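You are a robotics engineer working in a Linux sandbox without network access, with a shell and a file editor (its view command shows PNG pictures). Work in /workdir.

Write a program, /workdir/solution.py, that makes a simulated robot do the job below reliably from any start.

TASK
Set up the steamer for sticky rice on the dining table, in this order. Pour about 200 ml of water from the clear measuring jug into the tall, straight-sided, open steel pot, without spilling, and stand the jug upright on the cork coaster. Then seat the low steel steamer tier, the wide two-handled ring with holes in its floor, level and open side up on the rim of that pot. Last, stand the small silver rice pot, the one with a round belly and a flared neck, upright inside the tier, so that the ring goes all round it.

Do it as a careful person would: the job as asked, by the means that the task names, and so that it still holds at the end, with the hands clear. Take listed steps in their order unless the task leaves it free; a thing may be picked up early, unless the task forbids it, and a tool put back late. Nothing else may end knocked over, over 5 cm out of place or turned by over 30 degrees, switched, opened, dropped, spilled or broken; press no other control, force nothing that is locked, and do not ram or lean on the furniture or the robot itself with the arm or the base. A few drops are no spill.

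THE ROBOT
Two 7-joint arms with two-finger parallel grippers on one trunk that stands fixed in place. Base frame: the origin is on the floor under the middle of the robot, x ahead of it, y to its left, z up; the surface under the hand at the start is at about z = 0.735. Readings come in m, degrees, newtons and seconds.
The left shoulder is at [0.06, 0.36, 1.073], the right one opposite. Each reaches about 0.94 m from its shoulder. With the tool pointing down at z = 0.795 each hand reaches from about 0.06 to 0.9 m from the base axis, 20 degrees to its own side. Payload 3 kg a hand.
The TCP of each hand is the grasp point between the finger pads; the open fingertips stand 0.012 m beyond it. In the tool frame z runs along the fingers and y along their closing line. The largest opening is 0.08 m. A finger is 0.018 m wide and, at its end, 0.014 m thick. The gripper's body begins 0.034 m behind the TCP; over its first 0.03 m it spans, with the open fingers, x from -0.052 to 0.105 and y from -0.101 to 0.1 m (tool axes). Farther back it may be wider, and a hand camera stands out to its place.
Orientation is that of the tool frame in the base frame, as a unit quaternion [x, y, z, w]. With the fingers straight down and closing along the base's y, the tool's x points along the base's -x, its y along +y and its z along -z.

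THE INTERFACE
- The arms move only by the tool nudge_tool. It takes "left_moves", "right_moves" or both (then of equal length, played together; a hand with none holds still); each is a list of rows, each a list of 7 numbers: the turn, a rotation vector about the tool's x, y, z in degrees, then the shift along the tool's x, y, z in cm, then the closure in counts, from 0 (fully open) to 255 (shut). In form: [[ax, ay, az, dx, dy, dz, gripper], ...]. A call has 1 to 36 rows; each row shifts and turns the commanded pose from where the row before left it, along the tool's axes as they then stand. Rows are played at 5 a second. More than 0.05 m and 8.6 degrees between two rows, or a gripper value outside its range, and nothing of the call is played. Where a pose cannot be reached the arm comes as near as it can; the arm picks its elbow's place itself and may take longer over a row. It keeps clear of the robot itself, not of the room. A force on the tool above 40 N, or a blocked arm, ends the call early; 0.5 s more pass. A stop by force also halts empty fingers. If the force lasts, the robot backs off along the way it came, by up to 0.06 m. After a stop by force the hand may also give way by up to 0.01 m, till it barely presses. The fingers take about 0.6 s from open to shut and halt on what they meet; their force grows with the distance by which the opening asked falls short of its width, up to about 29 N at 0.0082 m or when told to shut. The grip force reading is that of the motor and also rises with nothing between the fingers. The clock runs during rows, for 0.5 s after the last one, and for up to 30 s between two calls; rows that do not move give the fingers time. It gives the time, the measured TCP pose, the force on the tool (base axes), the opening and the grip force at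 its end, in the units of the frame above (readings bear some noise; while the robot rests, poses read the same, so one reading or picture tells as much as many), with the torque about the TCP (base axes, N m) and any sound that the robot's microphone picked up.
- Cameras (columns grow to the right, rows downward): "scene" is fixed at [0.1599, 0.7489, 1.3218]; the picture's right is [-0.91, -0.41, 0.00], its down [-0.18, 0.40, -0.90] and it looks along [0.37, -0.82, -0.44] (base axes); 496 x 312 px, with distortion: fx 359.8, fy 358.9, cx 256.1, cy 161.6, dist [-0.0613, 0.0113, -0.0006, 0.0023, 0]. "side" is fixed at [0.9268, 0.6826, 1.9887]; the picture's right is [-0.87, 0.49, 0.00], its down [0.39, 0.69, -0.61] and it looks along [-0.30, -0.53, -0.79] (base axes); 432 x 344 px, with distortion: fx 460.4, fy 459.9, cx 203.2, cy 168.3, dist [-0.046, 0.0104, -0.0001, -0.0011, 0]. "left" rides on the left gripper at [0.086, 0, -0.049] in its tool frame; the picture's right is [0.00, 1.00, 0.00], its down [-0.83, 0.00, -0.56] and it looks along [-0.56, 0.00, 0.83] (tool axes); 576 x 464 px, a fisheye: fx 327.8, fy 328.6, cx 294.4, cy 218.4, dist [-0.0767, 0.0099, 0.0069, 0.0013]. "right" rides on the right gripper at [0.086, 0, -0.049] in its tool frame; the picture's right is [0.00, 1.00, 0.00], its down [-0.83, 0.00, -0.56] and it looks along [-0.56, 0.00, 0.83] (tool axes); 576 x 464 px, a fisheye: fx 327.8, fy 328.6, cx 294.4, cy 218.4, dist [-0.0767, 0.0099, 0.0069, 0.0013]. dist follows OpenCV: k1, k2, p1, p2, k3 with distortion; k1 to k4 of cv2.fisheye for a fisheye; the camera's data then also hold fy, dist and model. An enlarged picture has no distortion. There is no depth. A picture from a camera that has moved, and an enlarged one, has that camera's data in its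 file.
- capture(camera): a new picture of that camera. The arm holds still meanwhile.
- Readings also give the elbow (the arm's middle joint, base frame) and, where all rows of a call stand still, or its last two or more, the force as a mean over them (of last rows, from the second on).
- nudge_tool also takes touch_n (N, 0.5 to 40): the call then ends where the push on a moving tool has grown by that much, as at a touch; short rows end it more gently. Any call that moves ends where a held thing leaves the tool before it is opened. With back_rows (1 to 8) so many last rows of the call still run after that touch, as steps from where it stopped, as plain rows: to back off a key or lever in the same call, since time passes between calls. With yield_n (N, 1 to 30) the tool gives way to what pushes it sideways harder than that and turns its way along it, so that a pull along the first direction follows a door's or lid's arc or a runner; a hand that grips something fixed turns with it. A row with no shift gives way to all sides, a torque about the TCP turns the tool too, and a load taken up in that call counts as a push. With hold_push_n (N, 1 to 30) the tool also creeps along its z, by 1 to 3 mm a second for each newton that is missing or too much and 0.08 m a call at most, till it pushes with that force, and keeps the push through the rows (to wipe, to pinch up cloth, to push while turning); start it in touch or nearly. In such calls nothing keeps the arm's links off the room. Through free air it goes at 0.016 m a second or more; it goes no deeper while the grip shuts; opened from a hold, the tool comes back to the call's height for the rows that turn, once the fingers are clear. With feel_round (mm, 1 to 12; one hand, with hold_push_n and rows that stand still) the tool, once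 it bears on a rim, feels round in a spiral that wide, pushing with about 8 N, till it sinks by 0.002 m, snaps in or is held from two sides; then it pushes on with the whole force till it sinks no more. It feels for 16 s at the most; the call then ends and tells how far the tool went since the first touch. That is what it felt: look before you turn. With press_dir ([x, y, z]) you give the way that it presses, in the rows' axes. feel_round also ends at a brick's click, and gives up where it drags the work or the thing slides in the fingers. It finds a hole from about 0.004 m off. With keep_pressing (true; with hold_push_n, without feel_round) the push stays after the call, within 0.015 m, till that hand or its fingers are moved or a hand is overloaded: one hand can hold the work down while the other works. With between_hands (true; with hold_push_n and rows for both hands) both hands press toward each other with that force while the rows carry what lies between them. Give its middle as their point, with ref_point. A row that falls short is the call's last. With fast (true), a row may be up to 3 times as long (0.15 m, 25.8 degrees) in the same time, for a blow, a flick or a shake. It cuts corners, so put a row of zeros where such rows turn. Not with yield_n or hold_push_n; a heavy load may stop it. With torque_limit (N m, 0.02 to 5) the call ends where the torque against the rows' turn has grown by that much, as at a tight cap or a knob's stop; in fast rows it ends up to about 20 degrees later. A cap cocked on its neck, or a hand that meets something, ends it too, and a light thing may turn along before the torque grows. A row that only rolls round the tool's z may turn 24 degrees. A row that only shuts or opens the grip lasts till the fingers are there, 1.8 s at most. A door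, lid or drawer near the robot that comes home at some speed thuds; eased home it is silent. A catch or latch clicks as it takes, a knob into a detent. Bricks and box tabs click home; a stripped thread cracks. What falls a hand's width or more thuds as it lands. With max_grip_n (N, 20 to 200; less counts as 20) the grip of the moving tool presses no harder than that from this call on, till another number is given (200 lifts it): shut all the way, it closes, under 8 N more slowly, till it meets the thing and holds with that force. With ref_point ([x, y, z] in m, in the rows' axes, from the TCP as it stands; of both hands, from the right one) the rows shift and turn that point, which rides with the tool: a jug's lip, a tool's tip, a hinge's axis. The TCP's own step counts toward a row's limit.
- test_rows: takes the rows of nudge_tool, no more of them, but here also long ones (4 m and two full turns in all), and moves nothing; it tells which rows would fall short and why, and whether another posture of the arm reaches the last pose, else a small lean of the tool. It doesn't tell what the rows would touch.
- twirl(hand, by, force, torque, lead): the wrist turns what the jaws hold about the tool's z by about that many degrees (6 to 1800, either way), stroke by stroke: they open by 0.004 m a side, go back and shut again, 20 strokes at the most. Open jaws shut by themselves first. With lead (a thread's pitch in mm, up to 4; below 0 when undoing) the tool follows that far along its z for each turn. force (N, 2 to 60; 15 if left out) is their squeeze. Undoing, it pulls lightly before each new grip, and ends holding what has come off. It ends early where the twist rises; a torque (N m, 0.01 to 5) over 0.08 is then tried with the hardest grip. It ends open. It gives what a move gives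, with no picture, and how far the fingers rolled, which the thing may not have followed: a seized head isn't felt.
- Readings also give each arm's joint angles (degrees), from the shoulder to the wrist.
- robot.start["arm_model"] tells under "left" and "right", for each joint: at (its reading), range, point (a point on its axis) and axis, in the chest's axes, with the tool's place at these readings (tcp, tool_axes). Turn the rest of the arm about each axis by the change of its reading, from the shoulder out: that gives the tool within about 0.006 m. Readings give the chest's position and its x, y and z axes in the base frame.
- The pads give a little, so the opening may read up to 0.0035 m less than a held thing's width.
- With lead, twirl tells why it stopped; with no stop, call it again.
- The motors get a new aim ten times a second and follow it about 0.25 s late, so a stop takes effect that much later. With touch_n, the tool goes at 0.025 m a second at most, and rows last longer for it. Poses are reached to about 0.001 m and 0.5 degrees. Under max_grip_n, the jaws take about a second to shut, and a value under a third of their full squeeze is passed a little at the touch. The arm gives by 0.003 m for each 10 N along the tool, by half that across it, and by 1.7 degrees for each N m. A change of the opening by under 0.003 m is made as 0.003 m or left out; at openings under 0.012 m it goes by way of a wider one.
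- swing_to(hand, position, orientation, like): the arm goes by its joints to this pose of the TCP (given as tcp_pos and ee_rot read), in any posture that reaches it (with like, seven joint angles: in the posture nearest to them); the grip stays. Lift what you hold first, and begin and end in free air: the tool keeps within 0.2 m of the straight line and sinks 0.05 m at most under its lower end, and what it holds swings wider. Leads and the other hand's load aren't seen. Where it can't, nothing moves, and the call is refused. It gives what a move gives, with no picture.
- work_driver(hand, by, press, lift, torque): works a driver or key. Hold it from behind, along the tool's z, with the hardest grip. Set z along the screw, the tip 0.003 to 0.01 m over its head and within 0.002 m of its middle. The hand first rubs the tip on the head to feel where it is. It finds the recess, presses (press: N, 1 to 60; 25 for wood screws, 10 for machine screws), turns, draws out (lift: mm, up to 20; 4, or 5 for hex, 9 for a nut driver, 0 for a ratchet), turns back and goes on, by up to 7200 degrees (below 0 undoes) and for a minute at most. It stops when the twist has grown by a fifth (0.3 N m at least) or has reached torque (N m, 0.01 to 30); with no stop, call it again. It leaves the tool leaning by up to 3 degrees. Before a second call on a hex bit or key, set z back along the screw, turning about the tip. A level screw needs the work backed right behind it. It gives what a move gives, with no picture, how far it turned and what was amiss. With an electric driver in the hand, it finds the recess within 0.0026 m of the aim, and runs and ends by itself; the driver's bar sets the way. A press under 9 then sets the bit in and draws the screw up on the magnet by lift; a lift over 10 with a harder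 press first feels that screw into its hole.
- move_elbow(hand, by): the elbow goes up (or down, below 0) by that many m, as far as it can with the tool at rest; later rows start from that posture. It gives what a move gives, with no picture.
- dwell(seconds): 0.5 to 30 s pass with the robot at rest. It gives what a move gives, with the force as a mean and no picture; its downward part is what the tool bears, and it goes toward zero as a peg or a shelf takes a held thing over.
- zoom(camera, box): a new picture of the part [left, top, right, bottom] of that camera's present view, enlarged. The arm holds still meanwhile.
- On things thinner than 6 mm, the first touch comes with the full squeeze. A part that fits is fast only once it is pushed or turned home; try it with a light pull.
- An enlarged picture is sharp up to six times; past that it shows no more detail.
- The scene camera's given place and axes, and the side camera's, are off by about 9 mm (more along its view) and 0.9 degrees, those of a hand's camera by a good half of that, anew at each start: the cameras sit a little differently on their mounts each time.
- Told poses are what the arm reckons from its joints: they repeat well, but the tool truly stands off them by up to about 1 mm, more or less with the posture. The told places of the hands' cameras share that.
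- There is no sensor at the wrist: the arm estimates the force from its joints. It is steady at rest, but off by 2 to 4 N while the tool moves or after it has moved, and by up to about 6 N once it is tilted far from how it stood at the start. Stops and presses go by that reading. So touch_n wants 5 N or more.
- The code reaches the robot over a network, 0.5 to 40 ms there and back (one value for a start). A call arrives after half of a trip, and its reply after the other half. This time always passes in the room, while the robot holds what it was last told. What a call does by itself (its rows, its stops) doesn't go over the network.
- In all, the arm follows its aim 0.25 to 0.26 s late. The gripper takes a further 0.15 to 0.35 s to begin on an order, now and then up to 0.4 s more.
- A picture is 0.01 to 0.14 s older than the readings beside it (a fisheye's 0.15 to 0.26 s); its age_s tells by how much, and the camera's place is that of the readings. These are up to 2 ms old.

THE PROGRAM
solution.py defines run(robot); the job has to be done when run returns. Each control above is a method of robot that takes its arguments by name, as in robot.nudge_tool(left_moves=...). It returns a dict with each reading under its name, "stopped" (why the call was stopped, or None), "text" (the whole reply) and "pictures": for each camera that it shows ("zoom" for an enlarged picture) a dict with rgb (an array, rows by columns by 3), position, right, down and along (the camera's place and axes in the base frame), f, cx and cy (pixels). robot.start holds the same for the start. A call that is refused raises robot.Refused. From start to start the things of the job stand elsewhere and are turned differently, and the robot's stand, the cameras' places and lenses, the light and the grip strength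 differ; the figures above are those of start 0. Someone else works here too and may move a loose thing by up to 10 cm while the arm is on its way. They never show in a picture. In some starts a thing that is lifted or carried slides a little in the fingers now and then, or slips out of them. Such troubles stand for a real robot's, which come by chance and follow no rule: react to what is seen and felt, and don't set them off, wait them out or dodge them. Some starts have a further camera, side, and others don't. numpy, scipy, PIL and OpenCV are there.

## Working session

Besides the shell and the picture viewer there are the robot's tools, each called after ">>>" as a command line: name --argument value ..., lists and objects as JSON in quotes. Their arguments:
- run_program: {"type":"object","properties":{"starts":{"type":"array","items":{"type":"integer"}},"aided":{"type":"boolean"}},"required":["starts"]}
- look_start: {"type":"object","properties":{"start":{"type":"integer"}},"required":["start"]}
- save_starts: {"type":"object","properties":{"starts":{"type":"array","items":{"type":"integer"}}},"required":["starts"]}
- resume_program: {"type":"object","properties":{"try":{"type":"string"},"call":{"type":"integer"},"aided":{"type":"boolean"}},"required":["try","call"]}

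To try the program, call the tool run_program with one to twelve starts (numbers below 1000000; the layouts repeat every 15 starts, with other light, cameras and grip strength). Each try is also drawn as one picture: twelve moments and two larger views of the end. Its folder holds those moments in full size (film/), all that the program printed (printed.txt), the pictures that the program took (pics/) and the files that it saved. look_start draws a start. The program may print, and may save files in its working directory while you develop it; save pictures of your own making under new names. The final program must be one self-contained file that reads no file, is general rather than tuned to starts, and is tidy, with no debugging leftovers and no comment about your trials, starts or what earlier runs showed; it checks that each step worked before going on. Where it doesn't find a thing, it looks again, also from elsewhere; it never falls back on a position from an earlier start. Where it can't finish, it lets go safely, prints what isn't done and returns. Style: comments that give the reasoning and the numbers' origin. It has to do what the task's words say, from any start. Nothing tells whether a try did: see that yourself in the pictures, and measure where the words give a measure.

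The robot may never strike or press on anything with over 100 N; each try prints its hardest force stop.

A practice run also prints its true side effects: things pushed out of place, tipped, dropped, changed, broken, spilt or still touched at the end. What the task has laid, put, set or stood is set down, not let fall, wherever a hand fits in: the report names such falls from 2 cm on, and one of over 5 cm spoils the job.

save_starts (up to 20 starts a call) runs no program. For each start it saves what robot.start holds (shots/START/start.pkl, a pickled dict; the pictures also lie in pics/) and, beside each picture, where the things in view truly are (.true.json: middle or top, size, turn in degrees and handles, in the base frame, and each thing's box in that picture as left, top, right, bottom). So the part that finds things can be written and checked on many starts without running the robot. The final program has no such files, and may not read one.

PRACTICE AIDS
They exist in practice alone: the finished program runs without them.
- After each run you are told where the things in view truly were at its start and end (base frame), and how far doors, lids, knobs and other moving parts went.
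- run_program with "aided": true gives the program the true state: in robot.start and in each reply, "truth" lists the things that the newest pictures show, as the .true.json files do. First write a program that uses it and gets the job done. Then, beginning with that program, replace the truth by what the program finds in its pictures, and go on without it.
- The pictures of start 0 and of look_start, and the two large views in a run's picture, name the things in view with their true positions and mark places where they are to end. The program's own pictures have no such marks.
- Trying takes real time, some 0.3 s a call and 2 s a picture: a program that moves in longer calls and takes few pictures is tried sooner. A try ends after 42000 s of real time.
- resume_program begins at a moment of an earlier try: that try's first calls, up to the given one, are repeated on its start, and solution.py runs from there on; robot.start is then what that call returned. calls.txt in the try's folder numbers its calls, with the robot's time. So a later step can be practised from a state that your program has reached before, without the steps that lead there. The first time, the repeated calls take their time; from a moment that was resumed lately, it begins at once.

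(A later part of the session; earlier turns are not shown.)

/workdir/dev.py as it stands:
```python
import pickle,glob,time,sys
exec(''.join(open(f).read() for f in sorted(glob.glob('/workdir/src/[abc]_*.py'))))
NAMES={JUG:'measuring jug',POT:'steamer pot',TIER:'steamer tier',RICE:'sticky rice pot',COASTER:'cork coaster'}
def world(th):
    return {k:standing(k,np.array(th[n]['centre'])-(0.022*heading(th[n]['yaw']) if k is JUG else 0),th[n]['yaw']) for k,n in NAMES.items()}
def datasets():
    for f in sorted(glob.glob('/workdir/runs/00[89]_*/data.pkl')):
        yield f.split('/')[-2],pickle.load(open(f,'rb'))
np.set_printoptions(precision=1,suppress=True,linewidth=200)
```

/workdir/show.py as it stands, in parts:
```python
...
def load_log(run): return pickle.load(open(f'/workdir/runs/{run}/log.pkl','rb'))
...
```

```bash
cd /workdir && cut -c1-220 runs/022_start56/log.txt | sed -n 1,200p; echo; cut -c1-220 runs/022_start36/log.txt
```

```text
[0 #0 r0] begin 23:01:19
[51 #28 r92]   stand pot L0 0.7900 0.1303 0.925 d4.0 a0.56  err [-0.   0.3  0. ] yaw -90 tilt 0/0.0
[51 #28 r93]   handles pot 92 err [-0.   0.3  0. ] yaw +2 tilt 0/0.0
[51 #28 r95]   stand tier L2 0.5267 -0.2050 0.813 d2.9 a0.60  err [-0.3  1.  -0. ] yaw +18 tilt 0/0.0
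[51 #28 r95]   handles tier 162 err [-0.3  1.  -0. ] yaw +0 tilt 0/0.0
[51 #28 r98]   stand rice pot L4 0.6838 0.3866 0.878 d1.4 a0.45  err [-0.2  1.6  0.5] yaw +0 tilt 0/0.0
[51 #28 r101]   stand coaster L5 0.5095 0.1429 0.741 d2.9 a0.44  err [-0.5  2.9  0. ] yaw +0 tilt 0/0.0
[51 #28 r118]   stand jug L6 0.5518 0.0209 0.845 d2.0 a0.39  err [ 23.8 -19.1  -0. ] yaw -90 tilt 0/0.0
[51 #28 r120]   handles jug 92 err [1.  2.9 0. ] yaw +2 tilt 0/0.0
[72 #31 r144] take jug left 
[77 #35 r153]   stand jug L8 0.5524 0.0205 0.845 d0.8 a0.47 [0.63, 0.35] err [1.7 2.5 0. ] yaw +2 tilt 0/0.0
[77 #36 r155]   handles jug 92 err [1.7 2.5 0. ] yaw +2 tilt 0/0.0
[82 #41 r164]   stand jug L10 0.5512 0.0208 0.845 d1.3 a0.34 [0.4, 0.29] err [0.4 2.8 0. ] yaw +2 tilt 0/0.0
[86 #45 r172]   stand jug L11 0.5500 0.0206 0.845 d1.2 a0.31 [0.47, 0.21] err [-0.8  2.6  0. ] yaw +2 tilt 0/0.0
[95 #51 r235]   held jug L12 a0.51 [0.53, 0.49] axis [-0.8  0.7] r 40.9 depth 10.7 x 2.9 open 0.0046 err [-1.5  2.7  0.2] yaw +5 tilt 1/1.7
[100 #55 r249]   held jug L13 a0.51 [0.54, 0.49] axis [-0.9  0.8] r 40.6 depth 11.0 x 3.1 open 0.0046 err [-1.   2.7  0.3] yaw +5 tilt 1/1.6
[100 #55 r249]   water L14 252 ml a0.43 ['254 0.47', '252 0.40']
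[100 #55 r249] put left 
[107 #62 r271]   held jug L15 a0.50 [0.53, 0.48] axis [-0.4  1.5] r 40.3 depth 11.6 x 3.4 open 0.0046 err [0.5 2.7 0.3] yaw +3 tilt 1/0.9
[107 #62 r271]   stand coaster L16 0.5102 0.1409 0.741 d2.1 a0.56 [0.43, 0.68] err [0.2 0.9 0. ] yaw +0 tilt 0/0.0
[114 #66 r289]   held jug L17 a0.44 [0.66, 0.3] axis [-0.1  1.8] r 40.1 depth 11.8 x 3.9 open 0.0046 err [2.  3.6 0.5] yaw +3 tilt 1/0.5
[114 #66 r289]   stand coaster L18 0.5099 0.1402 0.741 d0.7 a0.28 [0.25, 0.31] err [-0.1  0.2  0. ] yaw +0 tilt 0/0.0
[114 #66 r289]   stand coaster L19 0.5099 0.1403 0.741 d6.5 a0.28 [0.25, 0.31] err [-0.1  0.3  0. ] yaw +0 tilt 0/0.0
[117 #67 r295] set_down  left 
[119 #68 r300] STOP stopped in row 9 (left hand): the force on the tool changed by as much as was asked; the commanded pose now lies on the row's line, as far along as the tool got {'left_wrist_force': [-1.8, -0.2, -2.4]
[119 #68 r300] release left z 0.8519
[123 #70 r306] is_seated jug left 
[129 #74 r316]   stand jug L20 0.5095 0.1399 0.851 d1.1 a0.53 [0.67, 0.43] err [ 1.   2.2 -0. ] yaw +3 tilt 0/0.0
[129 #75 r318]   handles jug 64 err [ 2.1  1.6 -0. ] yaw +0 tilt 0/0.0
[129 #75 r318]   stand coaster L22 0.5098 0.1407 0.741 d0.4 a0.36 [0.4, 0.33] err [-0.2  0.7  0. ] yaw +0 tilt 0/0.0
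[133 #78 r325] take tier left 
[137 #82 r333]   stand tier L23 0.5263 -0.2044 0.813 d0.7 a0.59 [0.55, 0.63] err [-0.7  1.6 -0. ] yaw +0 tilt 0/0.0
[137 #83 r335]   handles tier 162 err [-0.7  1.6 -0. ] yaw +0 tilt 0/0.0
[143 #88 r345]   stand tier L25 0.5262 -0.2069 0.813 d2.5 a0.46 [0.66, 0.39] err [-0.8 -0.9 -0. ] yaw +0 tilt 0/0.0
[148 #92 r354]   stand tier L26 0.5262 -0.2041 0.813 d2.8 a0.45 [0.05, 0.59] err [-0.8  1.9 -0. ] yaw +0 tilt 0/0.0
[156 #98 r375]   held tier L27 a0.45 [0.17, 0.55] axis [ 0.2 -1.5] r 111.5 depth 27.8 x 14.7 open 0.0029 err [-0.7 -0.7  2.1] yaw -1 tilt 1/0.9
[156 #98 r375] put left 
[167 #105 r404]   held tier L28 a0.48 [0.13, 0.6] axis [ 0.2 -1.9] r 110.6 depth 28.5 x 15.2 open 0.0029 err [-1.6 -0.3  1.7] yaw -0 tilt 0/0.1
[167 #105 r404]   stand pot L29 0.7894 0.1308 0.925 d0.8 a0.31 [0.31] err [-0.6  0.8  0. ] yaw +2 tilt 0/0.0
[170 #109 r414]   held tier L30 a0.48 [0.11, 0.61] axis [ 0.1 -1.8] r 110.5 depth 28.6 x 14.4 open 0.0029 err [-1.5 -0.8  1.5] yaw -1 tilt 0/0.0
[170 #109 r414]   stand pot L31 0.7890 0.1308 0.925 d0.4 a0.30 [0.3] err [-1.   0.8  0. ] yaw +2 tilt 0/0.0
[173 #110 r419] set_down  left 
[175 #111 r424] STOP stopped in row 9 (left hand): the force on the tool changed by as much as was asked; the commanded pose now lies on the row's line, as far along as the tool got {'left_wrist_force': [-0.5, -0.2, -0.7
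[175 #111 r424] release left z 1.0049
[179 #113 r429] is_seated tier left 
[185 #117 r439]   stand tier L32 0.7907 0.1327 1.003 d2.0 a0.68 [0.73, 0.63] err [-0.3  0.7  0. ] yaw -1 tilt 0/0.0
[185 #118 r441]   handles tier 170 err [-0.3  0.7  0. ] yaw -1 tilt 0/0.0
[188 #121 r445] take rice pot left 
[192 #125 r452]   stand rice pot L34 0.6841 0.3878 0.878 d1.3 a0.48 [0.46, 0.49] err [0.1 2.8 0.5] yaw +0 tilt 0/0.0
[198 #130 r462]   stand rice pot L35 0.6844 0.3859 0.878 d2.0 a0.31 [0.31, 0.31] err [0.4 0.9 0.5] yaw +0 tilt 0/0.0
[203 #134 r471]   stand rice pot L36 0.6849 0.3860 0.878 d0.5 a0.14 [0.21, 0.11] err [0.9 1.  0.5] yaw +0 tilt 0/0.0
[203 #134 r471]   stand rice pot L37 0.6580 0.2760 0.878 d2.0 a0.11 [0.0, 0.16] err [ -26.  -109.     0.5] yaw +0 tilt 0/0.0
[203 #134 r471] FAIL in take the rice pot is not where it was
[203 #134 r471] recover left 
[203 #134 r471] release left 
[218 #144 r496]   stand rice pot L38 0.6840 0.3881 0.878 d2.2 a0.47 [0.47, 0.48] err [-0.   3.1  0.5] yaw +0 tilt 0/0.0
[218 #144 r496] take rice pot left 
[220 #148 r502]   stand rice pot L39 0.6840 0.3875 0.878 d0.6 a0.49 [0.5, 0.48] err [0.  2.5 0.5] yaw +0 tilt 0/0.0
[227 #153 r514]   stand rice pot L40 0.6842 0.3858 0.878 d1.7 a0.27 [0.3, 0.23] err [0.2 0.8 0.5] yaw +0 tilt 0/0.0
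[227 #153 r515]   stand rice pot L41 0.6842 0.3858 0.878 d0.3 a0.27 [0.31, 0.23] err [0.2 0.8 0.5] yaw +0 tilt 0/0.0
[232 #157 r525]   stand rice pot L42 0.6836 0.3897 0.878 d2.2 a0.16 [0.12, 0.18] err [-0.4  4.7  0.5] yaw +0 tilt 0/0.0
[232 #157 r525]   stand rice pot L43 0.6579 0.2766 0.878 d5.0 a0.11 [0.0, 0.15] err [ -26.1 -108.4    0.5] yaw +0 tilt 0/0.0
[232 #157 r525] FAIL in take the rice pot is not where it was
[232 #157 r525] recover left 
[232 #157 r525] release left 
[246 #167 r552]   stand rice pot L44 0.6844 0.3870 0.878 d0.6 a0.48 [0.52, 0.44] err [0.4 2.  0.5] yaw +0 tilt 0/0.0
[246 #167 r552] take rice pot left 
[249 #171 r558]   stand rice pot L45 0.6842 0.3875 0.878 d0.5 a0.48 [0.5, 0.46] err [0.2 2.5 0.5] yaw +0 tilt 0/0.0
[255 #176 r571]   stand rice pot L46 0.6844 0.3860 0.878 d1.5 a0.31 [0.29, 0.32] err [0.4 1.  0.5] yaw +0 tilt 0/0.0
[260 #180 r581]   stand rice pot L47 0.6851 0.3864 0.878 d0.8 a0.15 [0.21, 0.13] err [1.1 1.4 0.5] yaw +0 tilt 0/0.0
[260 #180 r582]   stand rice pot L48 0.6507 0.2479 0.878 d2.5 a0.08 [0.0, 0.11] err [ -33.3 -137.1    0.5] yaw +0 tilt 0/0.0
[260 #180 r582] FAIL in take the rice pot is not where it was
[260 #180 r582] recover left 
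[260 #180 r582] release left 
[275 #190 r608]   stand rice pot L49 0.6842 0.3875 0.878 d1.5 a0.48 [0.49, 0.48] err [0.2 2.5 0.5] yaw +0 tilt 0/0.0
[275 #190 r608] take rice pot left 
[277 #194 r614]   stand rice pot L50 0.6841 0.3876 0.878 d0.1 a0.47 [0.48, 0.47] err [0.1 2.6 0.5] yaw +0 tilt 0/0.0
[284 #199 r626]   stand rice pot L51 0.6845 0.3860 0.878 d1.6 a0.29 [0.3, 0.27] err [0.5 1.  0.5] yaw +0 tilt 0/0.0
[284 #199 r626]   stand rice pot L52 0.6844 0.3861 0.878 d0.5 a0.29 [0.3, 0.28] err [0.4 1.1 0.5] yaw +0 tilt 0/0.0
[289 #203 r636]   stand rice pot L53 0.6858 0.3862 0.878 d2.2 a0.13 [0.21, 0.1] err [1.8 1.2 0.5] yaw +0 tilt 0/0.0
[289 #203 r637]   stand rice pot L54 0.6579 0.2755 0.878 d1.5 a0.10 [0.0, 0.15] err [ -26.1 -109.5    0.5] yaw +0 tilt 0/0.0
[289 #203 r637] FAIL in take the rice pot is not where it was
[289 #203 r637] recover left 
[289 #203 r637] release left 
[303 #213 r661]   stand rice pot L55 0.6842 0.3871 0.878 d0.5 a0.50 [0.53, 0.47] err [0.2 2.1 0.5] yaw +0 tilt 0/0.0
[303 #213 r661] take rice pot left 
[306 #217 r667]   stand rice pot L56 0.6844 0.3870 0.878 d0.2 a0.50 [0.53, 0.47] err [0.4 2.  0.5] yaw +0 tilt 0/0.0
[312 #222 r678]   stand rice pot L57 0.6845 0.3860 0.878 d1.0 a0.30 [0.29, 0.3] err [0.5 1.  0.5] yaw +0 tilt 0/0.0
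[317 #226 r687]   stand rice pot L58 0.6851 0.3859 0.878 d0.7 a0.14 [0.19, 0.12] err [1.1 0.9 0.5] yaw +0 tilt 0/0.0
[317 #226 r687]   stand rice pot L59 0.6581 0.2755 0.878 d1.5 a0.11 [0.0, 0.15] err [ -25.9 -109.5    0.5] yaw +0 tilt 0/0.0
[317 #226 r687] FAIL in take the rice pot is not where it was
[317 #226 r687] recover left 
[317 #226 r687] release left 
[326 #229 r699] end 268 MB

[0 #0 r0] begin 23:02:27
[51 #28 r80]   stand pot L0 0.7391 0.0794 0.925 d3.2 a0.52  err [-0.9 -0.6  0. ] yaw -90 tilt 0/0.0
[51 #28 r82]   handles pot 92 err [-0.9 -0.6  0. ] yaw +2 tilt 0/0.0
[51 #28 r88]   stand tier L2 0.4417 -0.3347 0.813 d1.8 a0.54  err [ 0.7  0.3 -0. ] yaw -73 tilt 0/0.0
[51 #28 r89]   handles tier 72 err [ 0.7  0.3 -0. ] yaw -1 tilt 0/0.0
[51 #28 r95]   stand rice pot L4 0.5970 0.3360 0.878 d1.0 a0.40  err [-2.  -3.   0.5] yaw +0 tilt 0/0.0
[51 #28 r98]   stand coaster L5 0.4590 0.0895 0.741 d1.9 a0.40  err [-1.  -0.5  0. ] yaw +0 tilt 0/0.0
[51 #28 r120]   stand jug L6 0.4658 -0.0607 0.845 d0.7 a0.39  err [ 38.8 -13.7  -0. ] yaw -143 tilt 0/0.0
[51 #28 r120]   handles jug 142 err [-0.5 -0.2  0. ] yaw -1 tilt 0/0.0
[72 #31 r146] take jug left 
[77 #35 r156]   stand jug L8 0.4665 -0.0573 0.845 d3.5 a0.43 [0.51, 0.37] err [0.2 3.2 0. ] yaw -1 tilt 0/0.0
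[77 #36 r158]   handles jug 146 err [-0.7  2.  -0. ] yaw +3 tilt 0/0.0
[85 #41 r170]   stand jug L10 0.4640 -0.0588 0.845 d2.9 a0.36 [0.49, 0.22] err [-3.3  0.5 -0. ] yaw +3 tilt 0/0.0
[89 #45 r179]   stand jug L11 0.4633 -0.0587 0.845 d0.6 a0.27 [0.41, 0.21] err [-3.9  0.6 -0. ] yaw +3 tilt 0/0.0
[89 #45 r182]   stand jug L12 0.4633 -0.0590 0.845 d2.9 a0.27 [0.42, 0.21] err [ 36.3 -12.   -0. ] yaw -143 tilt 0/0.0
[100 #51 r205]   held jug L13 a0.29 [0.49, 0.21] axis [-0.8 -0.4] r 40.8 depth 10.2 x -0.1 open 0.0047 err [-5.7  1.5  0.5] yaw +6 tilt 0/2.6
[104 #55 r218]   held jug L14 a0.29 [0.47, 0.21] axis [-0.5 -0.7] r 41.2 depth 9.6 x -0.5 open 0.0047 err [-5.7  2.2  0. ] yaw +6 tilt 0/2.8
[104 #55 r218]   water L15 248 ml a0.37 ['248 0.51', '244 0.24']
[104 #55 r218] put left 
[112 #62 r239]   held jug L16 a0.39 [0.53, 0.29] axis [-0.6  2.1] r 40.1 depth 10.4 x 3.1 open 0.0029 err [-4.  -2.5 -0.2] yaw +7 tilt 2/2.4
[112 #62 r239]   stand coaster L17 0.4594 0.0886 0.741 d1.0 a0.45 [0.35, 0.56] err [-0.6 -1.4  0. ] yaw +0 tilt 0/0.0
[118 #66 r256]   held jug L18 a0.28 [0.63, 0.11] axis [-0.6  2.2] r 40.2 depth 10.2 x 2.6 open 0.0029 err [-3.9 -2.  -0.3] yaw +7 tilt 0/0.2
[118 #66 r256]   stand coaster L19 0.4582 0.0902 0.741 d2.0 a0.20 [0.25, 0.16] err [-1.8  0.2  0. ] yaw +0 tilt 0/0.0
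[118 #66 r257]   stand coaster L20 0.3551 0.1596 0.741 d5.3 a0.07 [0.11, 0.02] err [-104.9   69.6    0. ] yaw +0 tilt 0/0.0
[121 #67 r262] set_down  left 
[124 #68 r268] STOP stopped in row 10 (left hand): the force on the tool changed by as much as was asked; the commanded pose now lies on the row's line, as far along as the tool got {'left_wrist_force': [1.4, -2.5, -2.4]
[124 #68 r268] release left z 0.8503
[127 #70 r274] is_seated jug left 
[134 #74 r286]   stand jug L21 0.4609 0.0866 0.851 d2.2 a0.50 [0.62, 0.41] err [-2.4 -3.9  0. ] yaw +7 tilt 0/0.0
[134 #75 r287]   handles jug 150 err [-1.2 -1.4 -0. ] yaw +0 tilt 0/0.0
[134 #75 r287]   stand coaster L23 0.4598 0.0919 0.741 d3.3 a0.29 [0.19, 0.38] err [-0.2  1.9  0. ] yaw +0 tilt 0/0.0
[134 #75 r288]   stand coaster L24 0.3555 0.1539 0.741 d9.7 a0.05 [0.07, 0.03] err [-104.5   63.9    0. ] yaw +0 tilt 0/0.0
[140 #78 r296] take tier right 
[145 #82 r305]   stand tier L25 0.4445 -0.3462 0.813 d11.8 a0.43 [0.14, 0.67] err [  3.5 -11.2  -0. ] yaw -1 tilt 0/0.0
[145 #83 r307]   handles tier 72 err [  3.5 -11.2  -0. ] yaw -1 tilt 0/0.0
[150 #88 r315]   stand tier L27 0.4470 -0.3452 0.813 d2.6 a0.34 [0.09, 0.44] err [  6.  -10.2  -0. ] yaw -1 tilt 0/0.0
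[154 #92 r324]   stand tier L28 0.4486 -0.3463 0.813 d2.0 a0.24 [0.01, 0.32] err [  7.6 -11.3  -0. ] yaw -1 tilt 0/0.0
[154 #92 r324]   stand tier L29 0.4487 -0.3463 0.813 d5.0 a0.24 [0.0, 0.33] err [  7.7 -11.3  -0. ] yaw -73 tilt 0/0.0
[163 #98 r345]   held tier L30 a0.36 [0.01, 0.49] axis [0.  2.4] r 112.9 depth 33.2 x -7.5 open 0.0029 err [ 3.9 -0.7  5.3] yaw +1 tilt 2/2.1
[163 #98 r345] put right 
[171 #102 r361]   held tier L31 a0.39 [0.04, 0.52] axis [0. 2.] r 113.2 depth 30.3 x -2.9 open 0.0029 err [ 2.3 -2.7  3.7] yaw -1 tilt 0/0.7
[171 #102 r361]   stand pot L32 0.7475 0.0748 0.925 d9.6 a0.27 [0.27] err [ 7.5 -5.2  0. ] yaw +2 tilt 0/0.0
[171 #102 r362]   stand pot L33 0.7474 0.0747 0.925 d2.8 a0.27 [0.27] err [ 7.4 -5.3  0. ] yaw -90 tilt 0/0.0
[174 #106 r371]   held tier L34 a0.41 [0.06, 0.53] axis [0.4 1.9] r 113.3 depth 30.7 x -3.1 open 0.0029 err [ 2.1 -2.6  4.3] yaw -2 tilt 0/0.8
[174 #106 r371]   stand pot L35 0.7448 0.0740 0.925 d7.8 a0.26 [0.26] err [ 4.8 -6.   0. ] yaw +2 tilt 0/0.0
[174 #106 r371]   stand pot L36 0.7449 0.0740 0.925 d3.7 a0.26 [0.26] err [ 4.9 -6.   0. ] yaw -90 tilt 0/0.0
[177 #107 r376] set_down  right 
[179 #108 r380] STOP stopped in row 8 (right hand): the force on the tool changed by as much as was asked; the commanded pose now lies on the row's line, as far along as the tool got {'left_wrist_force': [-0.4, 0.2, -0.8
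[179 #108 r380] release right z 1.0064
[183 #110 r386] is_seated tier right 
[186 #114 r392]   stand tier L37 0.7373 0.0804 1.003 d1.5 a0.43 [0.58, 0.29] err [-0.7 -1.6  0. ] yaw -2 tilt 0/0.0
[186 #115 r393]   handles tier 110 err [-0.7 -1.6  0. ] yaw +2 tilt 0/0.0
[191 #118 r399] take rice pot left 
[196 #122 r409]   stand rice pot L39 0.5990 0.3386 0.878 d3.3 a0.47 [0.38, 0.56] err [ 0.  -0.4  0.5] yaw +0 tilt 0/0.0
[202 #127 r419]   stand rice pot L40 0.5985 0.3395 0.878 d1.1 a0.32 [0.19, 0.46] err [-0.5  0.5  0.5] yaw +0 tilt 0/0.0
[207 #131 r429]   stand rice pot L41 0.5981 0.3393 0.878 d0.5 a0.24 [0.13, 0.28] err [-0.9  0.3  0.5] yaw +0 tilt 0/0.0
[207 #131 r430]   stand rice pot L42 0.5752 0.2284 0.878 d6.3 a0.10 [0.0, 0.14] err [ -23.8 -110.6    0.5] yaw +0 tilt 0/0.0
[217 #137 r454]   held rice pot L43 a0.19 [0.19, 0.19] axis [ -0.4 -13.6] r 47.0 depth 25.4 x -7.4 open 0.0029 err [ 1.  -3.4 -0. ] yaw +0 tilt 0/0.8
[217 #137 r454] put left 
[223 #141 r472]   held rice pot L44 a0.22 [0.05, 0.29] axis [ -4.9 -14.4] r 50.0 depth 21.7 x 2.4 open 0.0029 err [ 3.2  1.7 -5.7] yaw +0 tilt 1/4.2
[223 #141 r472]   stand tier L45 0.7370 0.0834 1.003 d3.1 a0.59 [0.59] err [-1.   1.4  0. ] yaw +2 tilt 0/0.0
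[227 #145 r485]   held rice pot L46 a0.30 [0.0, 0.41] axis [ -1.  -12.8] r 50.6 depth 20.8 x 3.0 open 0.0029 err [ 6.7  7.2 -4.8] yaw +0 tilt 5/4.2
[227 #145 r485]   stand tier L47 0.7371 0.0834 1.003 d0.1 a0.56 [0.56] err [-0.9  1.4  0. ] yaw +2 tilt 0/0.0
[230 #146 r491] set_down  left 
[232 #147 r497] release left z 1.0680
[236 #149 r503] is_seated rice pot left 
[241 #153 r512]   stand rice pot L48 0.7296 0.0759 1.072 d10.5 a0.53 [0.56, 0.49] err [-1.4 -1.1 -0.5] yaw +0 tilt 0/0.0
[244 #154 r517] end 249 MB
```

```bash
cd /workdir && cut -c1-220 runs/022_start58/log.txt; cat runs/022_start58/printed.txt
```

```text
[0 #0 r0] begin 23:01:58
[51 #28 r86]   stand pot L0 0.6899 0.1299 0.925 d2.1 a0.61  err [-0.1 -0.1  0. ] yaw -90 tilt 0/0.0
[51 #28 r87]   handles pot 90 err [-0.1 -0.1  0. ] yaw -0 tilt 0/0.0
[51 #28 r90]   stand tier L2 0.5528 -0.2303 0.813 d2.9 a0.58  err [-0.2 -0.3 -0. ] yaw -90 tilt 0/0.0
[51 #28 r91]   handles tier 90 err [-0.2 -0.3 -0. ] yaw -0 tilt 0/0.0
[51 #28 r94]   stand rice pot L4 0.4802 0.3304 0.878 d1.6 a0.45  err [-0.8  0.4  0.5] yaw +0 tilt 0/0.0
[51 #28 r97]   stand coaster L5 0.4113 0.1411 0.741 d1.7 a0.42  err [1.3 1.1 0. ] yaw +0 tilt 0/0.0
[51 #28 r124]   stand jug L6 0.4390 0.0011 0.845 d1.3 a0.33  err [ 1.  -3.9 -0. ] yaw -10 tilt 0/0.0
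[51 #28 r125]   handles jug 10 err [ 0.7 -0.  -0. ] yaw +0 tilt 0/0.0
[73 #31 r152] take jug left 
[77 #35 r161]   stand jug L8 0.4413 0.0029 0.845 d2.9 a0.45 [0.5, 0.41] err [ 3.   1.7 -0. ] yaw +0 tilt 0/0.0
[77 #36 r163]   handles jug 8 err [3.1 1.  0. ] yaw -2 tilt 0/0.0
[82 #41 r171]   stand jug L10 0.4397 -0.0003 0.845 d3.6 a0.31 [0.31, 0.3] err [ 1.5 -2.2  0. ] yaw -2 tilt 0/0.0
[86 #45 r180]   stand jug L11 0.4392 -0.0002 0.845 d0.5 a0.31 [0.38, 0.26] err [ 1.  -2.1  0. ] yaw -2 tilt 0/0.0
[91 #48 r223] STOP stopped in row 6 (left hand): the held thing left the tool; the commanded pose is now the measured one {'left_wrist_force': [-0.6, 1.3, -1.7], 'left_opening': 0.0, 'right_wrist_force': [-1.9, 1.6, -0.2
[91 #48 r223] FAIL in take the left arm did not get there (stopped in row 6 (left hand): the held thing left the tool; the commanded pose is now the measured one)
[91 #48 r223] recover left 
[91 #48 r223] release left z 0.9211
[101 #54 r257] take jug left 
[106 #58 r266]   stand jug L12 0.4460 0.0111 0.845 d13.2 a0.46 [0.54, 0.39] err [3.8 1.1 0. ] yaw +2 tilt 0/0.0
[106 #59 r268]   handles jug 12 err [3.5 2.7 0. ] yaw +6 tilt 0/0.0
[110 #64 r276]   stand jug L14 0.4453 0.0122 0.845 d1.3 a0.32 [0.33, 0.32] err [2.8 3.7 0. ] yaw +6 tilt 0/0.0
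[114 #68 r283]   stand jug L15 0.4459 0.0119 0.845 d0.7 a0.31 [0.36, 0.28] err [3.5 3.5 0. ] yaw +6 tilt 0/0.0
[122 #74 r358]   held jug L16 a0.36 [0.45, 0.31] axis [0.8 3.1] r 42.2 depth 13.7 x -2.9 open 0.0029 err [0.7 2.  0.8] yaw +5 tilt 0/1.5
[127 #78 r371]   held jug L17 a0.37 [0.48, 0.31] axis [0.7 3.2] r 42.1 depth 13.7 x -2.7 open 0.0029 err [0.8 2.  0.7] yaw +5 tilt 0/1.5
[127 #78 r371]   water L18 278 ml a0.45 ['279 0.42', '275 0.48']
[127 #78 r371] put left 
[135 #85 r392]   held jug L19 a0.53 [0.49, 0.56] axis [0.3 3. ] r 41.4 depth 13.2 x -1.7 open 0.0029 err [-2.   2.5  1.1] yaw +4 tilt 1/0.6
[135 #85 r392]   stand coaster L20 0.4087 0.1403 0.741 d2.8 a0.61 [0.51, 0.71] err [-1.3  0.3  0. ] yaw +0 tilt 0/0.0
[142 #89 r408]   held jug L21 a0.49 [0.56, 0.45] axis [-0.1  2. ] r 40.6 depth 12.8 x -1.5 open 0.0029 err [-1.8  2.6  1.4] yaw +4 tilt 1/1.0
[142 #89 r409]   stand coaster L22 0.4095 0.1403 0.741 d0.8 a0.30 [0.26, 0.34] err [-0.5  0.3  0. ] yaw +0 tilt 0/0.0
[144 #90 r413] set_down  left 
[146 #91 r418] STOP stopped in row 8 (left hand): the force on the tool changed by as much as was asked; the commanded pose now lies on the row's line, as far along as the tool got {'left_wrist_force': [-1.3, -0.9, -3.2]
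[146 #91 r418] release left z 0.8522
[150 #93 r423] is_seated jug left 
[155 #97 r431]   stand jug L23 0.4092 0.1418 0.851 d1.1 a0.50 [0.51, 0.49] err [-2.8  3.8 -0. ] yaw +4 tilt 0/0.0
[155 #98 r433]   handles jug 58 err [-0.2  2.4  0. ] yaw -4 tilt 0/0.0
[155 #98 r433]   stand coaster L25 0.4096 0.1402 0.741 d0.2 a0.28 [0.24, 0.32] err [-0.4  0.2  0. ] yaw +0 tilt 0/0.0
[155 #98 r433]   stand coaster L26 0.4096 0.1403 0.741 d6.5 a0.28 [0.24, 0.32] err [-0.4  0.3  0. ] yaw +0 tilt 0/0.0
[161 #101 r442] take tier right 
[166 #105 r453]   stand tier L27 0.5539 -0.2315 0.813 d1.6 a0.55 [0.54, 0.56] err [ 0.9 -1.5 -0. ] yaw -0 tilt 0/0.0
[166 #106 r454]   handles tier 90 err [ 0.9 -1.5 -0. ] yaw -0 tilt 0/0.0
[172 #111 r468]   stand tier L29 0.5500 -0.2369 0.813 d6.6 a0.07 [0.05, 0.08] err [ 1.  47.1 -0. ] yaw -0 tilt 0/0.0
[172 #111 r468]   stand tier L30 0.5495 -0.2854 0.813 d1.6 a0.45 [0.29, 0.52] err [ 0.5 -1.4 -0. ] yaw -90 tilt 0/0.0
[172 #111 r468] FAIL in take the tier has been moved
[172 #111 r468] recover right 
[172 #111 r468] release right 
[182 #117 r500] take tier right 
[186 #121 r514]   stand tier L31 0.5496 -0.2853 0.813 d0.2 a0.60 [0.56, 0.63] err [ 0.6 -1.3 -0. ] yaw -0 tilt 0/0.0
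[186 #122 r516]   handles tier 90 err [ 0.6 -1.3 -0. ] yaw -0 tilt 0/0.0
[192 #127 r537]   stand tier L33 0.5499 -0.2854 0.813 d0.3 a0.54 [0.39, 0.6] err [ 0.9 -1.4 -0. ] yaw -0 tilt 0/0.0
[197 #131 r555]   stand tier L34 0.5500 -0.2856 0.813 d0.3 a0.36 [0.17, 0.43] err [ 1.  -1.6 -0. ] yaw -0 tilt 0/0.0
[203 #134 r570] STOP stopped in row 7 (right hand): the held thing left the tool; the commanded pose is now the measured one {'left_wrist_force': [0.9, -0.5, -0.6], 'left_opening': 0.0419, 'right_wrist_force': [0.7, 1.0,
[203 #134 r570] FAIL in take the right arm did not get there (stopped in row 7 (right hand): the held thing left the tool; the commanded pose is now the measured one)
[203 #134 r570] recover right 
[203 #134 r570] release right z 0.9047
[213 #140 r604] take tier right 
[217 #144 r616]   stand tier L35 0.5466 -0.2908 0.813 d6.2 a0.54 [0.52, 0.56] err [ 0.6 -1.8 -0. ] yaw +1 tilt 0/0.0
[217 #145 r618]   handles tier 92 err [ 0.6 -1.8 -0. ] yaw +3 tilt 0/0.0
[222 #150 r635]   stand tier L37 0.5457 -0.2897 0.813 d1.4 a0.54 [0.63, 0.51] err [-0.3 -0.7 -0. ] yaw +3 tilt 0/0.0
[227 #154 r650]   stand tier L38 0.5471 -0.2905 0.813 d1.7 a0.36 [0.14, 0.44] err [ 1.1 -1.5 -0. ] yaw +3 tilt 0/0.0
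[233 #157 r664] STOP stopped in row 7 (right hand): the held thing left the tool; the commanded pose is now the measured one {'left_wrist_force': [0.1, 0.7, 0.1], 'left_opening': 0.0419, 'right_wrist_force': [-1.7, 0.2, 
[233 #157 r664] FAIL in take the right arm did not get there (stopped in row 7 (right hand): the held thing left the tool; the commanded pose is now the measured one)
[233 #157 r664] recover right 
[233 #157 r664] release right z 0.9128
[242 #163 r692] take tier right 
[246 #167 r705]   stand tier L39 0.5363 -0.2786 0.813 d16.1 a0.59 [0.58, 0.6] err [ 1.3 -1.6 -0. ] yaw -7 tilt 0/0.0
[246 #168 r706]   handles tier 100 err [ 1.3 -1.6 -0. ] yaw +1 tilt 0/0.0
[252 #173 r724]   stand tier L41 0.5357 -0.2783 0.813 d0.6 a0.52 [0.53, 0.52] err [ 0.7 -1.3 -0. ] yaw +1 tilt 0/0.0
[257 #177 r738]   stand tier L42 0.5368 -0.2787 0.813 d1.2 a0.36 [0.15, 0.44] err [ 1.8 -1.7 -0. ] yaw +1 tilt 0/0.0
[262 #180 r749] STOP stopped in row 7 (right hand): the held thing left the tool; the commanded pose is now the measured one {'left_wrist_force': [1.3, 0.5, -1.0], 'left_opening': 0.0419, 'right_wrist_force': [-0.5, 1.0,
[262 #180 r749] FAIL in take the right arm did not get there (stopped in row 7 (right hand): the held thing left the tool; the commanded pose is now the measured one)
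[262 #180 r749] recover right 
[262 #180 r749] release right z 0.9048
[273 #186 r774] take tier right 
[277 #190 r784]   stand tier L43 0.5267 -0.2697 0.813 d13.5 a0.59 [0.56, 0.61] err [ 0.7 -1.7 -0. ] yaw -4 tilt 0/0.0
[277 #191 r786]   handles tier 104 err [ 0.7 -1.7 -0. ] yaw +0 tilt 0/0.0
[283 #196 r801]   stand tier L45 0.5256 -0.2694 0.813 d1.1 a0.51 [0.61, 0.46] err [-0.4 -1.4 -0. ] yaw +0 tilt 0/0.0
[287 #200 r814]   stand tier L46 0.5273 -0.2704 0.813 d1.9 a0.35 [0.16, 0.41] err [ 1.3 -2.4 -0. ] yaw +0 tilt 0/0.0
[297 #206 r833]   held tier L47 a0.54 [0.27, 0.64] axis [-0.3  1.6] r 110.7 depth 27.1 x -2.5 open 0.0029 err [ 0.2 -1.5  0.3] yaw +1 tilt 1/1.1
[297 #206 r833] put right 
[305 #210 r848]   held tier L48 a0.48 [0.26, 0.56] axis [-0.4  1.8] r 110.5 depth 26.9 x -3.2 open 0.0029 err [ 1.  -0.9  0.2] yaw +1 tilt 0/0.2
[305 #210 r848]   stand pot L49 0.6906 0.1291 0.925 d1.1 a0.32 [0.32] err [ 0.6 -0.9  0. ] yaw -0 tilt 0/0.0
[308 #214 r857]   held tier L50 a0.48 [0.24, 0.56] axis [-0.2  1.9] r 110.7 depth 27.1 x -3.0 open 0.0029 err [ 0.7 -0.4 -0.5] yaw +0 tilt 1/0.4
[308 #214 r857]   stand pot L51 0.6904 0.1291 0.925 d0.2 a0.29 [0.29] err [ 0.4 -0.9  0. ] yaw -0 tilt 0/0.0
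[308 #214 r857]   stand pot L52 0.6903 0.1292 0.925 d3.6 a0.29 [0.29] err [ 0.3 -0.8  0. ] yaw -90 tilt 0/0.0
[310 #215 r862] set_down  right 
[313 #216 r867] STOP stopped in row 10 (right hand): the force on the tool changed by as much as was asked; the commanded pose now lies on the row's line, as far along as the tool got {'left_wrist_force': [0.3, 0.6, -1.2
[313 #216 r867] release right z 1.0032
[316 #218 r872] is_seated tier right 
[321 #222 r879]   stand tier L53 0.6898 0.1292 1.003 d0.5 a0.62 [0.64, 0.6] err [ 0.8 -0.8  0. ] yaw +0 tilt 0/0.0
[321 #223 r880]   handles tier 104 err [ 0.8 -0.8  0. ] yaw -1 tilt 0/0.0
[325 #226 r886] take rice pot left 
[330 #230 r895]   stand rice pot L55 0.4804 0.3310 0.878 d0.6 a0.54 [0.44, 0.64] err [-0.6  1.   0.5] yaw +0 tilt 0/0.0
[336 #235 r905]   stand rice pot L56 0.4810 0.3302 0.878 d1.0 a0.39 [0.29, 0.49] err [-0.   0.2  0.5] yaw +0 tilt 0/0.0
[341 #239 r913]   stand rice pot L57 0.4801 0.3316 0.878 d1.6 a0.30 [0.15, 0.39] err [-0.9  1.6  0.5] yaw +0 tilt 0/0.0
[350 #245 r935]   held rice pot L58 a0.32 [0.37, 0.3] axis [  0.1 -13.7] r 44.8 depth 28.2 x -1.3 open 0.0029 err [-1.  -0.1  1.3] yaw +0 tilt 0/0.3
[350 #245 r935] put left 
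[356 #249 r948]   held rice pot L59 a0.27 [0.37, 0.2] axis [  0.9 -13.6] r 45.0 depth 27.6 x -2.0 open 0.0029 err [-0.5 -0.2  0.6] yaw +0 tilt 1/0.8
[356 #249 r948]   stand tier L60 0.6893 0.1305 1.003 d1.4 a0.59 [0.59] err [0.3 0.5 0. ] yaw -1 tilt 0/0.0
[360 #253 r958]   held rice pot L61 a0.30 [0.41, 0.23] axis [  0.  -13.7] r 44.8 depth 27.8 x -2.4 open 0.0029 err [-0.9 -1.1  1.1] yaw +0 tilt 0/0.6
[360 #253 r959]   stand tier L62 0.6891 0.1303 1.003 d0.3 a0.51 [0.51] err [0.1 0.3 0. ] yaw -1 tilt 0/0.0
[362 #254 r963] set_down  left 
[365 #255 r968] STOP stopped in row 9 (left hand): the force on the tool changed by as much as was asked; the commanded pose now lies on the row's line, as far along as the tool got {'left_wrist_force': [-1.4, 0.1, 1.8],
[365 #255 r968] release left z 1.0740
[369 #257 r973] is_seated rice pot left 
[372 #261 r980]   stand rice pot L63 0.6903 0.1339 1.072 d3.5 a0.53 [0.52, 0.54] err [ 0.3  0.9 -0.5] yaw +0 tilt 0/0.0
[375 #262 r985] end 245 MB
Starting the step anew: the left arm did not get there (stopped in row 6 (left hand): the held thing left the tool; the commanded pose is now the measured one).
Starting the step anew: the tier has been moved.
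Starting the step anew: the right arm did not get there (stopped in row 7 (right hand): the held thing left the tool; the commanded pose is now the measured one).
Starting the step anew: the right arm did not get there (stopped in row 7 (right hand): the held thing left the tool; the commanded pose is now the measured one).
Starting the step anew: the right arm did not get there (stopped in row 7 (right hand): the held thing left the tool; the commanded pose is now the measured one).
Done but for the amount: about 0 of the jug's 278 ml were poured.
```

```bash
cd /workdir && python show.py 022_start36 25 27 28 32 && cp v/m.png v/a.png && python show.py 022_start56 34 35 36 42 && cp v/m.png v/b.png
```

```text
[(464, 576, 3), (576, 576, 3)]
[(464, 576, 3), (576, 576, 3)]
```

View /workdir/v/a.png

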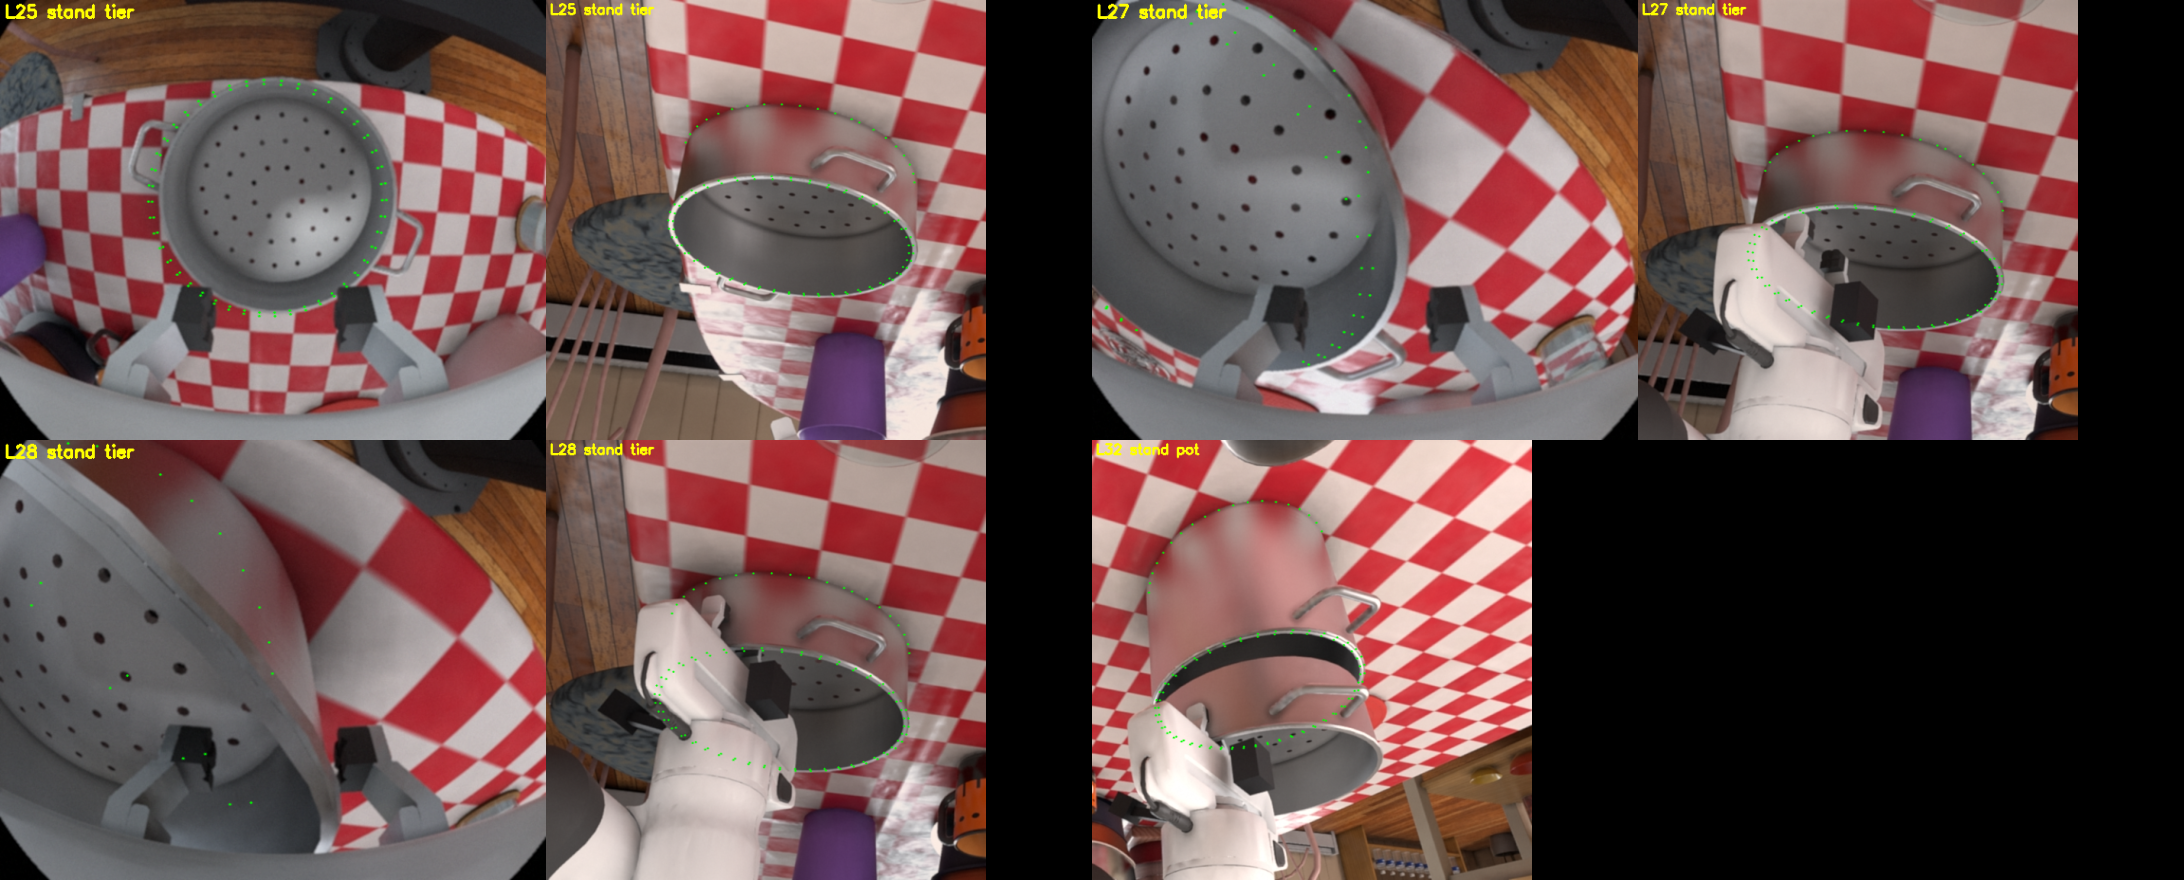

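View /workdir/v/b.png

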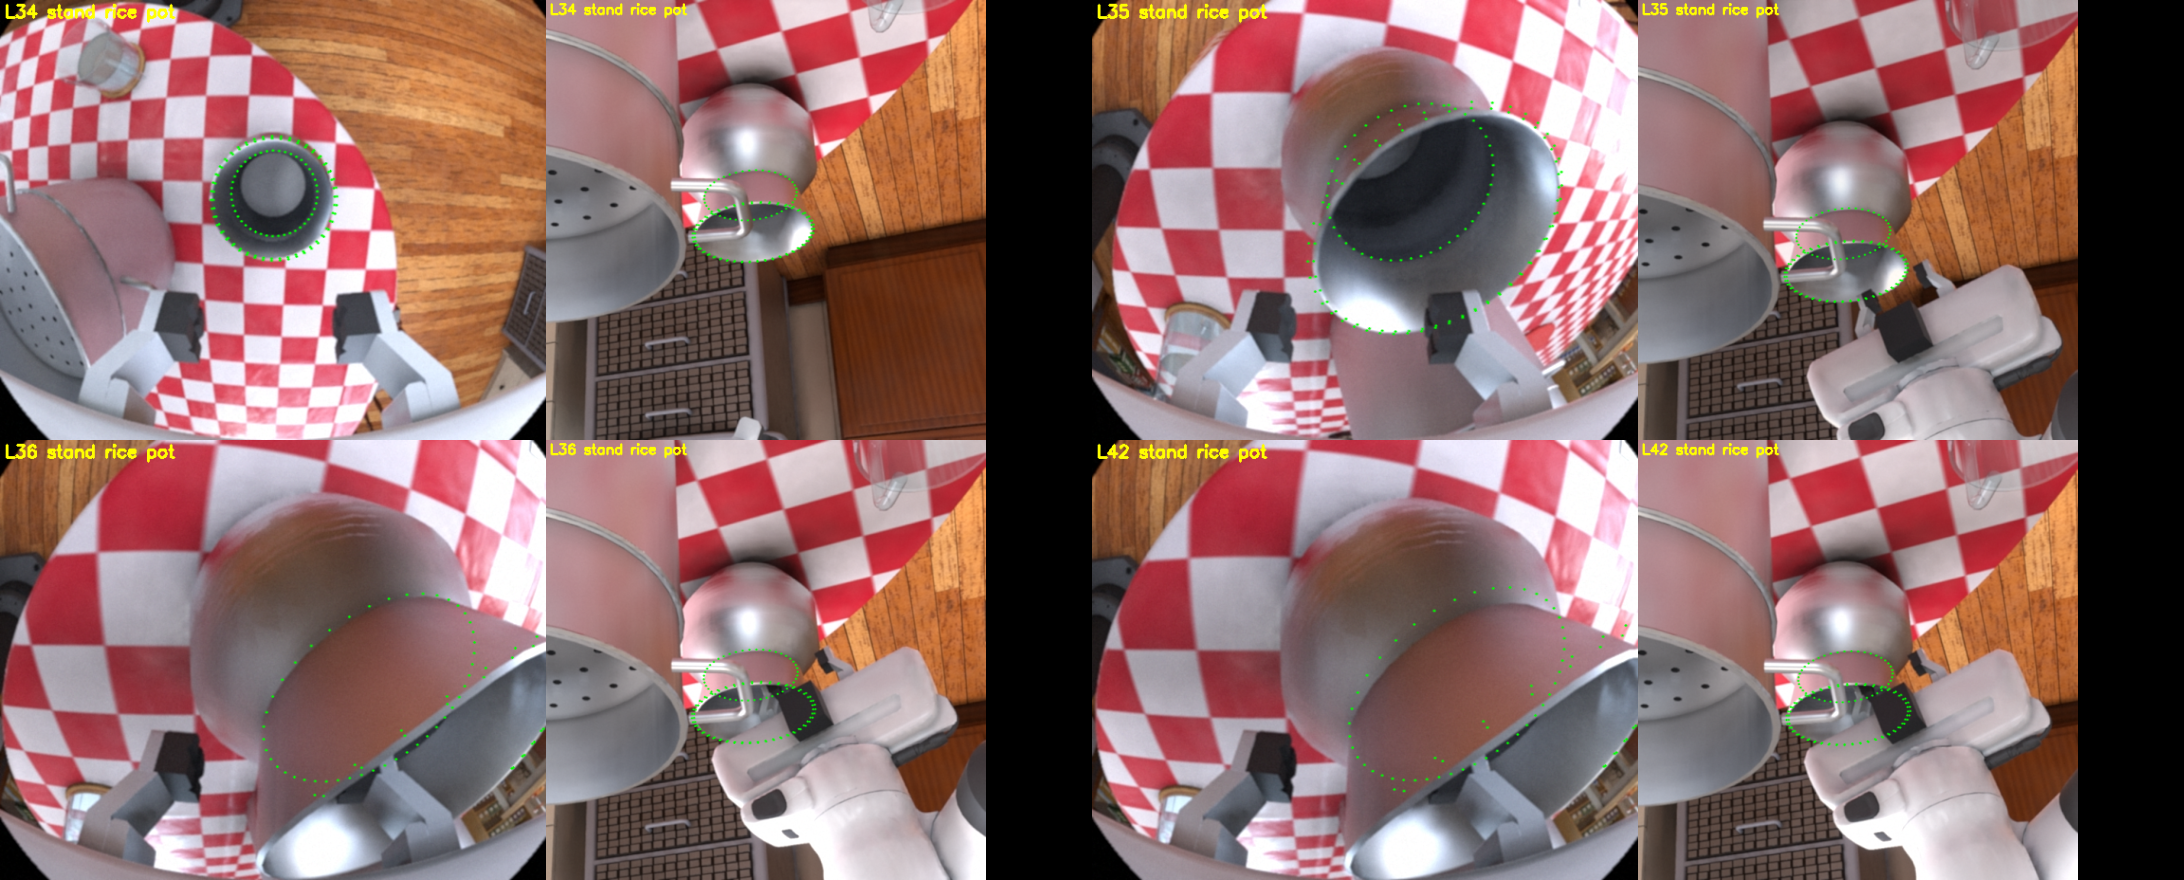

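```bash
cd /workdir && ls runs/022_start36/pics | head -60 && cat runs/022_start36/pics/$(ls runs/022_start36/pics | grep json | sed -n 8p) && python - <<'E'
from show import *
for r in sorted(glob.glob('runs/022*')):
    L=load_log(r.split('/')[1]); ms={}
    for e in L:
        if e['views']:
            for p,m in e['views']: ms[tuple(np.round(m[0]*1000,1))]=np.round(Rotation.from_matrix(m[1]).as_rotvec(degrees=True),2).tolist()
    print(r,{tuple(map(float,k)):v for k,v in ms.items()})
E
```

```text
000_left.json
000_left.png
000_right.json
000_right.png
000_scene.json
000_scene.png
000_side.json
000_side.png
006_left.json
006_left.png
010_left.json
010_left.png
014_left.json
014_left.png
018_left.json
018_left.png
023_right.json
023_right.png
027_right.json
027_right.png
031_right.json
031_right.png
035_right.json
035_right.png
040_right.json
040_right.png
044_left.json
044_left.png
045_zoom.json
045_zoom.png
046_zoom.json
046_zoom.png
051_left.json
051_left.png
052_zoom.json
052_zoom.png
056_left.json
056_left.png
057_zoom.json
057_zoom.png
063_left.json
063_left.png
064_zoom.json
064_zoom.png
068_left.json
068_left.png
069_zoom.json
069_zoom.png
074_right.json
074_right.png
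076_left.json
076_left.png
077_zoom.json
077_zoom.png
081_left.json
081_left.png
082_zoom.json
082_zoom.png
091_left.json
091_left.png
{"position": [0.421, 0.4515, 1.2683], "right": [0.9407, 0.3393, -0.0027], "down": [0.2193, -0.6021, 0.7677], "along": [0.2588, -0.7228, -0.6408], "f": 327.8, "cx": 294.4, "cy": 218.4, "fy": 328.6, "dist": [-0.0767, 0.0099, 0.0069, 0.0013], "model": "fisheye", "age_s": 0.187}runs/022_start33 {(-1.0, 6.3, 9.6): [0.44, 0.05, -0.11], (-1.9, -1.2, -2.0): [0.21, -0.17, 0.41]}
runs/022_start36 {(-2.8, 0.4, 16.4): [0.67, 0.95, -0.79], (4.4, 9.6, -0.5): [0.37, -0.07, 0.01]}
runs/022_start55 {(1.1, 1.3, 0.3): [0.19, 0.24, 0.02], (1.6, -1.3, 6.5): [0.02, 0.03, -0.32]}
runs/022_start56 {(3.9, 8.0, 7.7): [0.06, 0.63, 0.15], (-0.9, -1.4, -2.8): [-0.06, 0.01, 0.37]}
runs/022_start57 {(4.3, -2.1, -2.7): [-0.33, 0.11, 0.17], (4.6, 2.8, 6.2): [-0.23, -0.19, -0.45]}
runs/022_start58 {(2.7, -2.1, -6.2): [0.39, 0.66, -0.21], (3.8, -5.1, -9.8): [-0.18, 0.38, -0.35]}
runs/022_start59 {(2.6, 0.5, 11.0): [-0.26, 0.53, -0.5], (5.6, -0.0, -1.1): [0.04, 0.05, 0.53]}
runs/022_start61 {(-1.1, 0.4, -14.9): [-0.21, 0.1, -0.24], (-4.0, -3.2, -12.4): [-0.09, -0.27, -0.56]}
runs/022_start62 {(5.1, 2.3, -5.3): [0.17, 0.12, -0.4], (3.8, -0.1, -11.6): [0.07, 0.76, -0.09]}
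runs/022_start64 {(5.8, 7.3, 7.4): [0.18, 0.3, 0.04], (0.3, -2.7, -10.4): [-0.19, 0.44, -0.06]}
runs/022_start65 {(-1.3, 1.5, 1.0): [0.27, 0.4, 0.06], (0.8, -1.1, 9.7): [-0.55, 0.24, -0.33]}
runs/022_start67 {(1.6, -2.5, 7.0): [0.09, 0.36, -0.12], (7.1, -0.9, -12.5): [0.35, 0.47, 0.31]}
```

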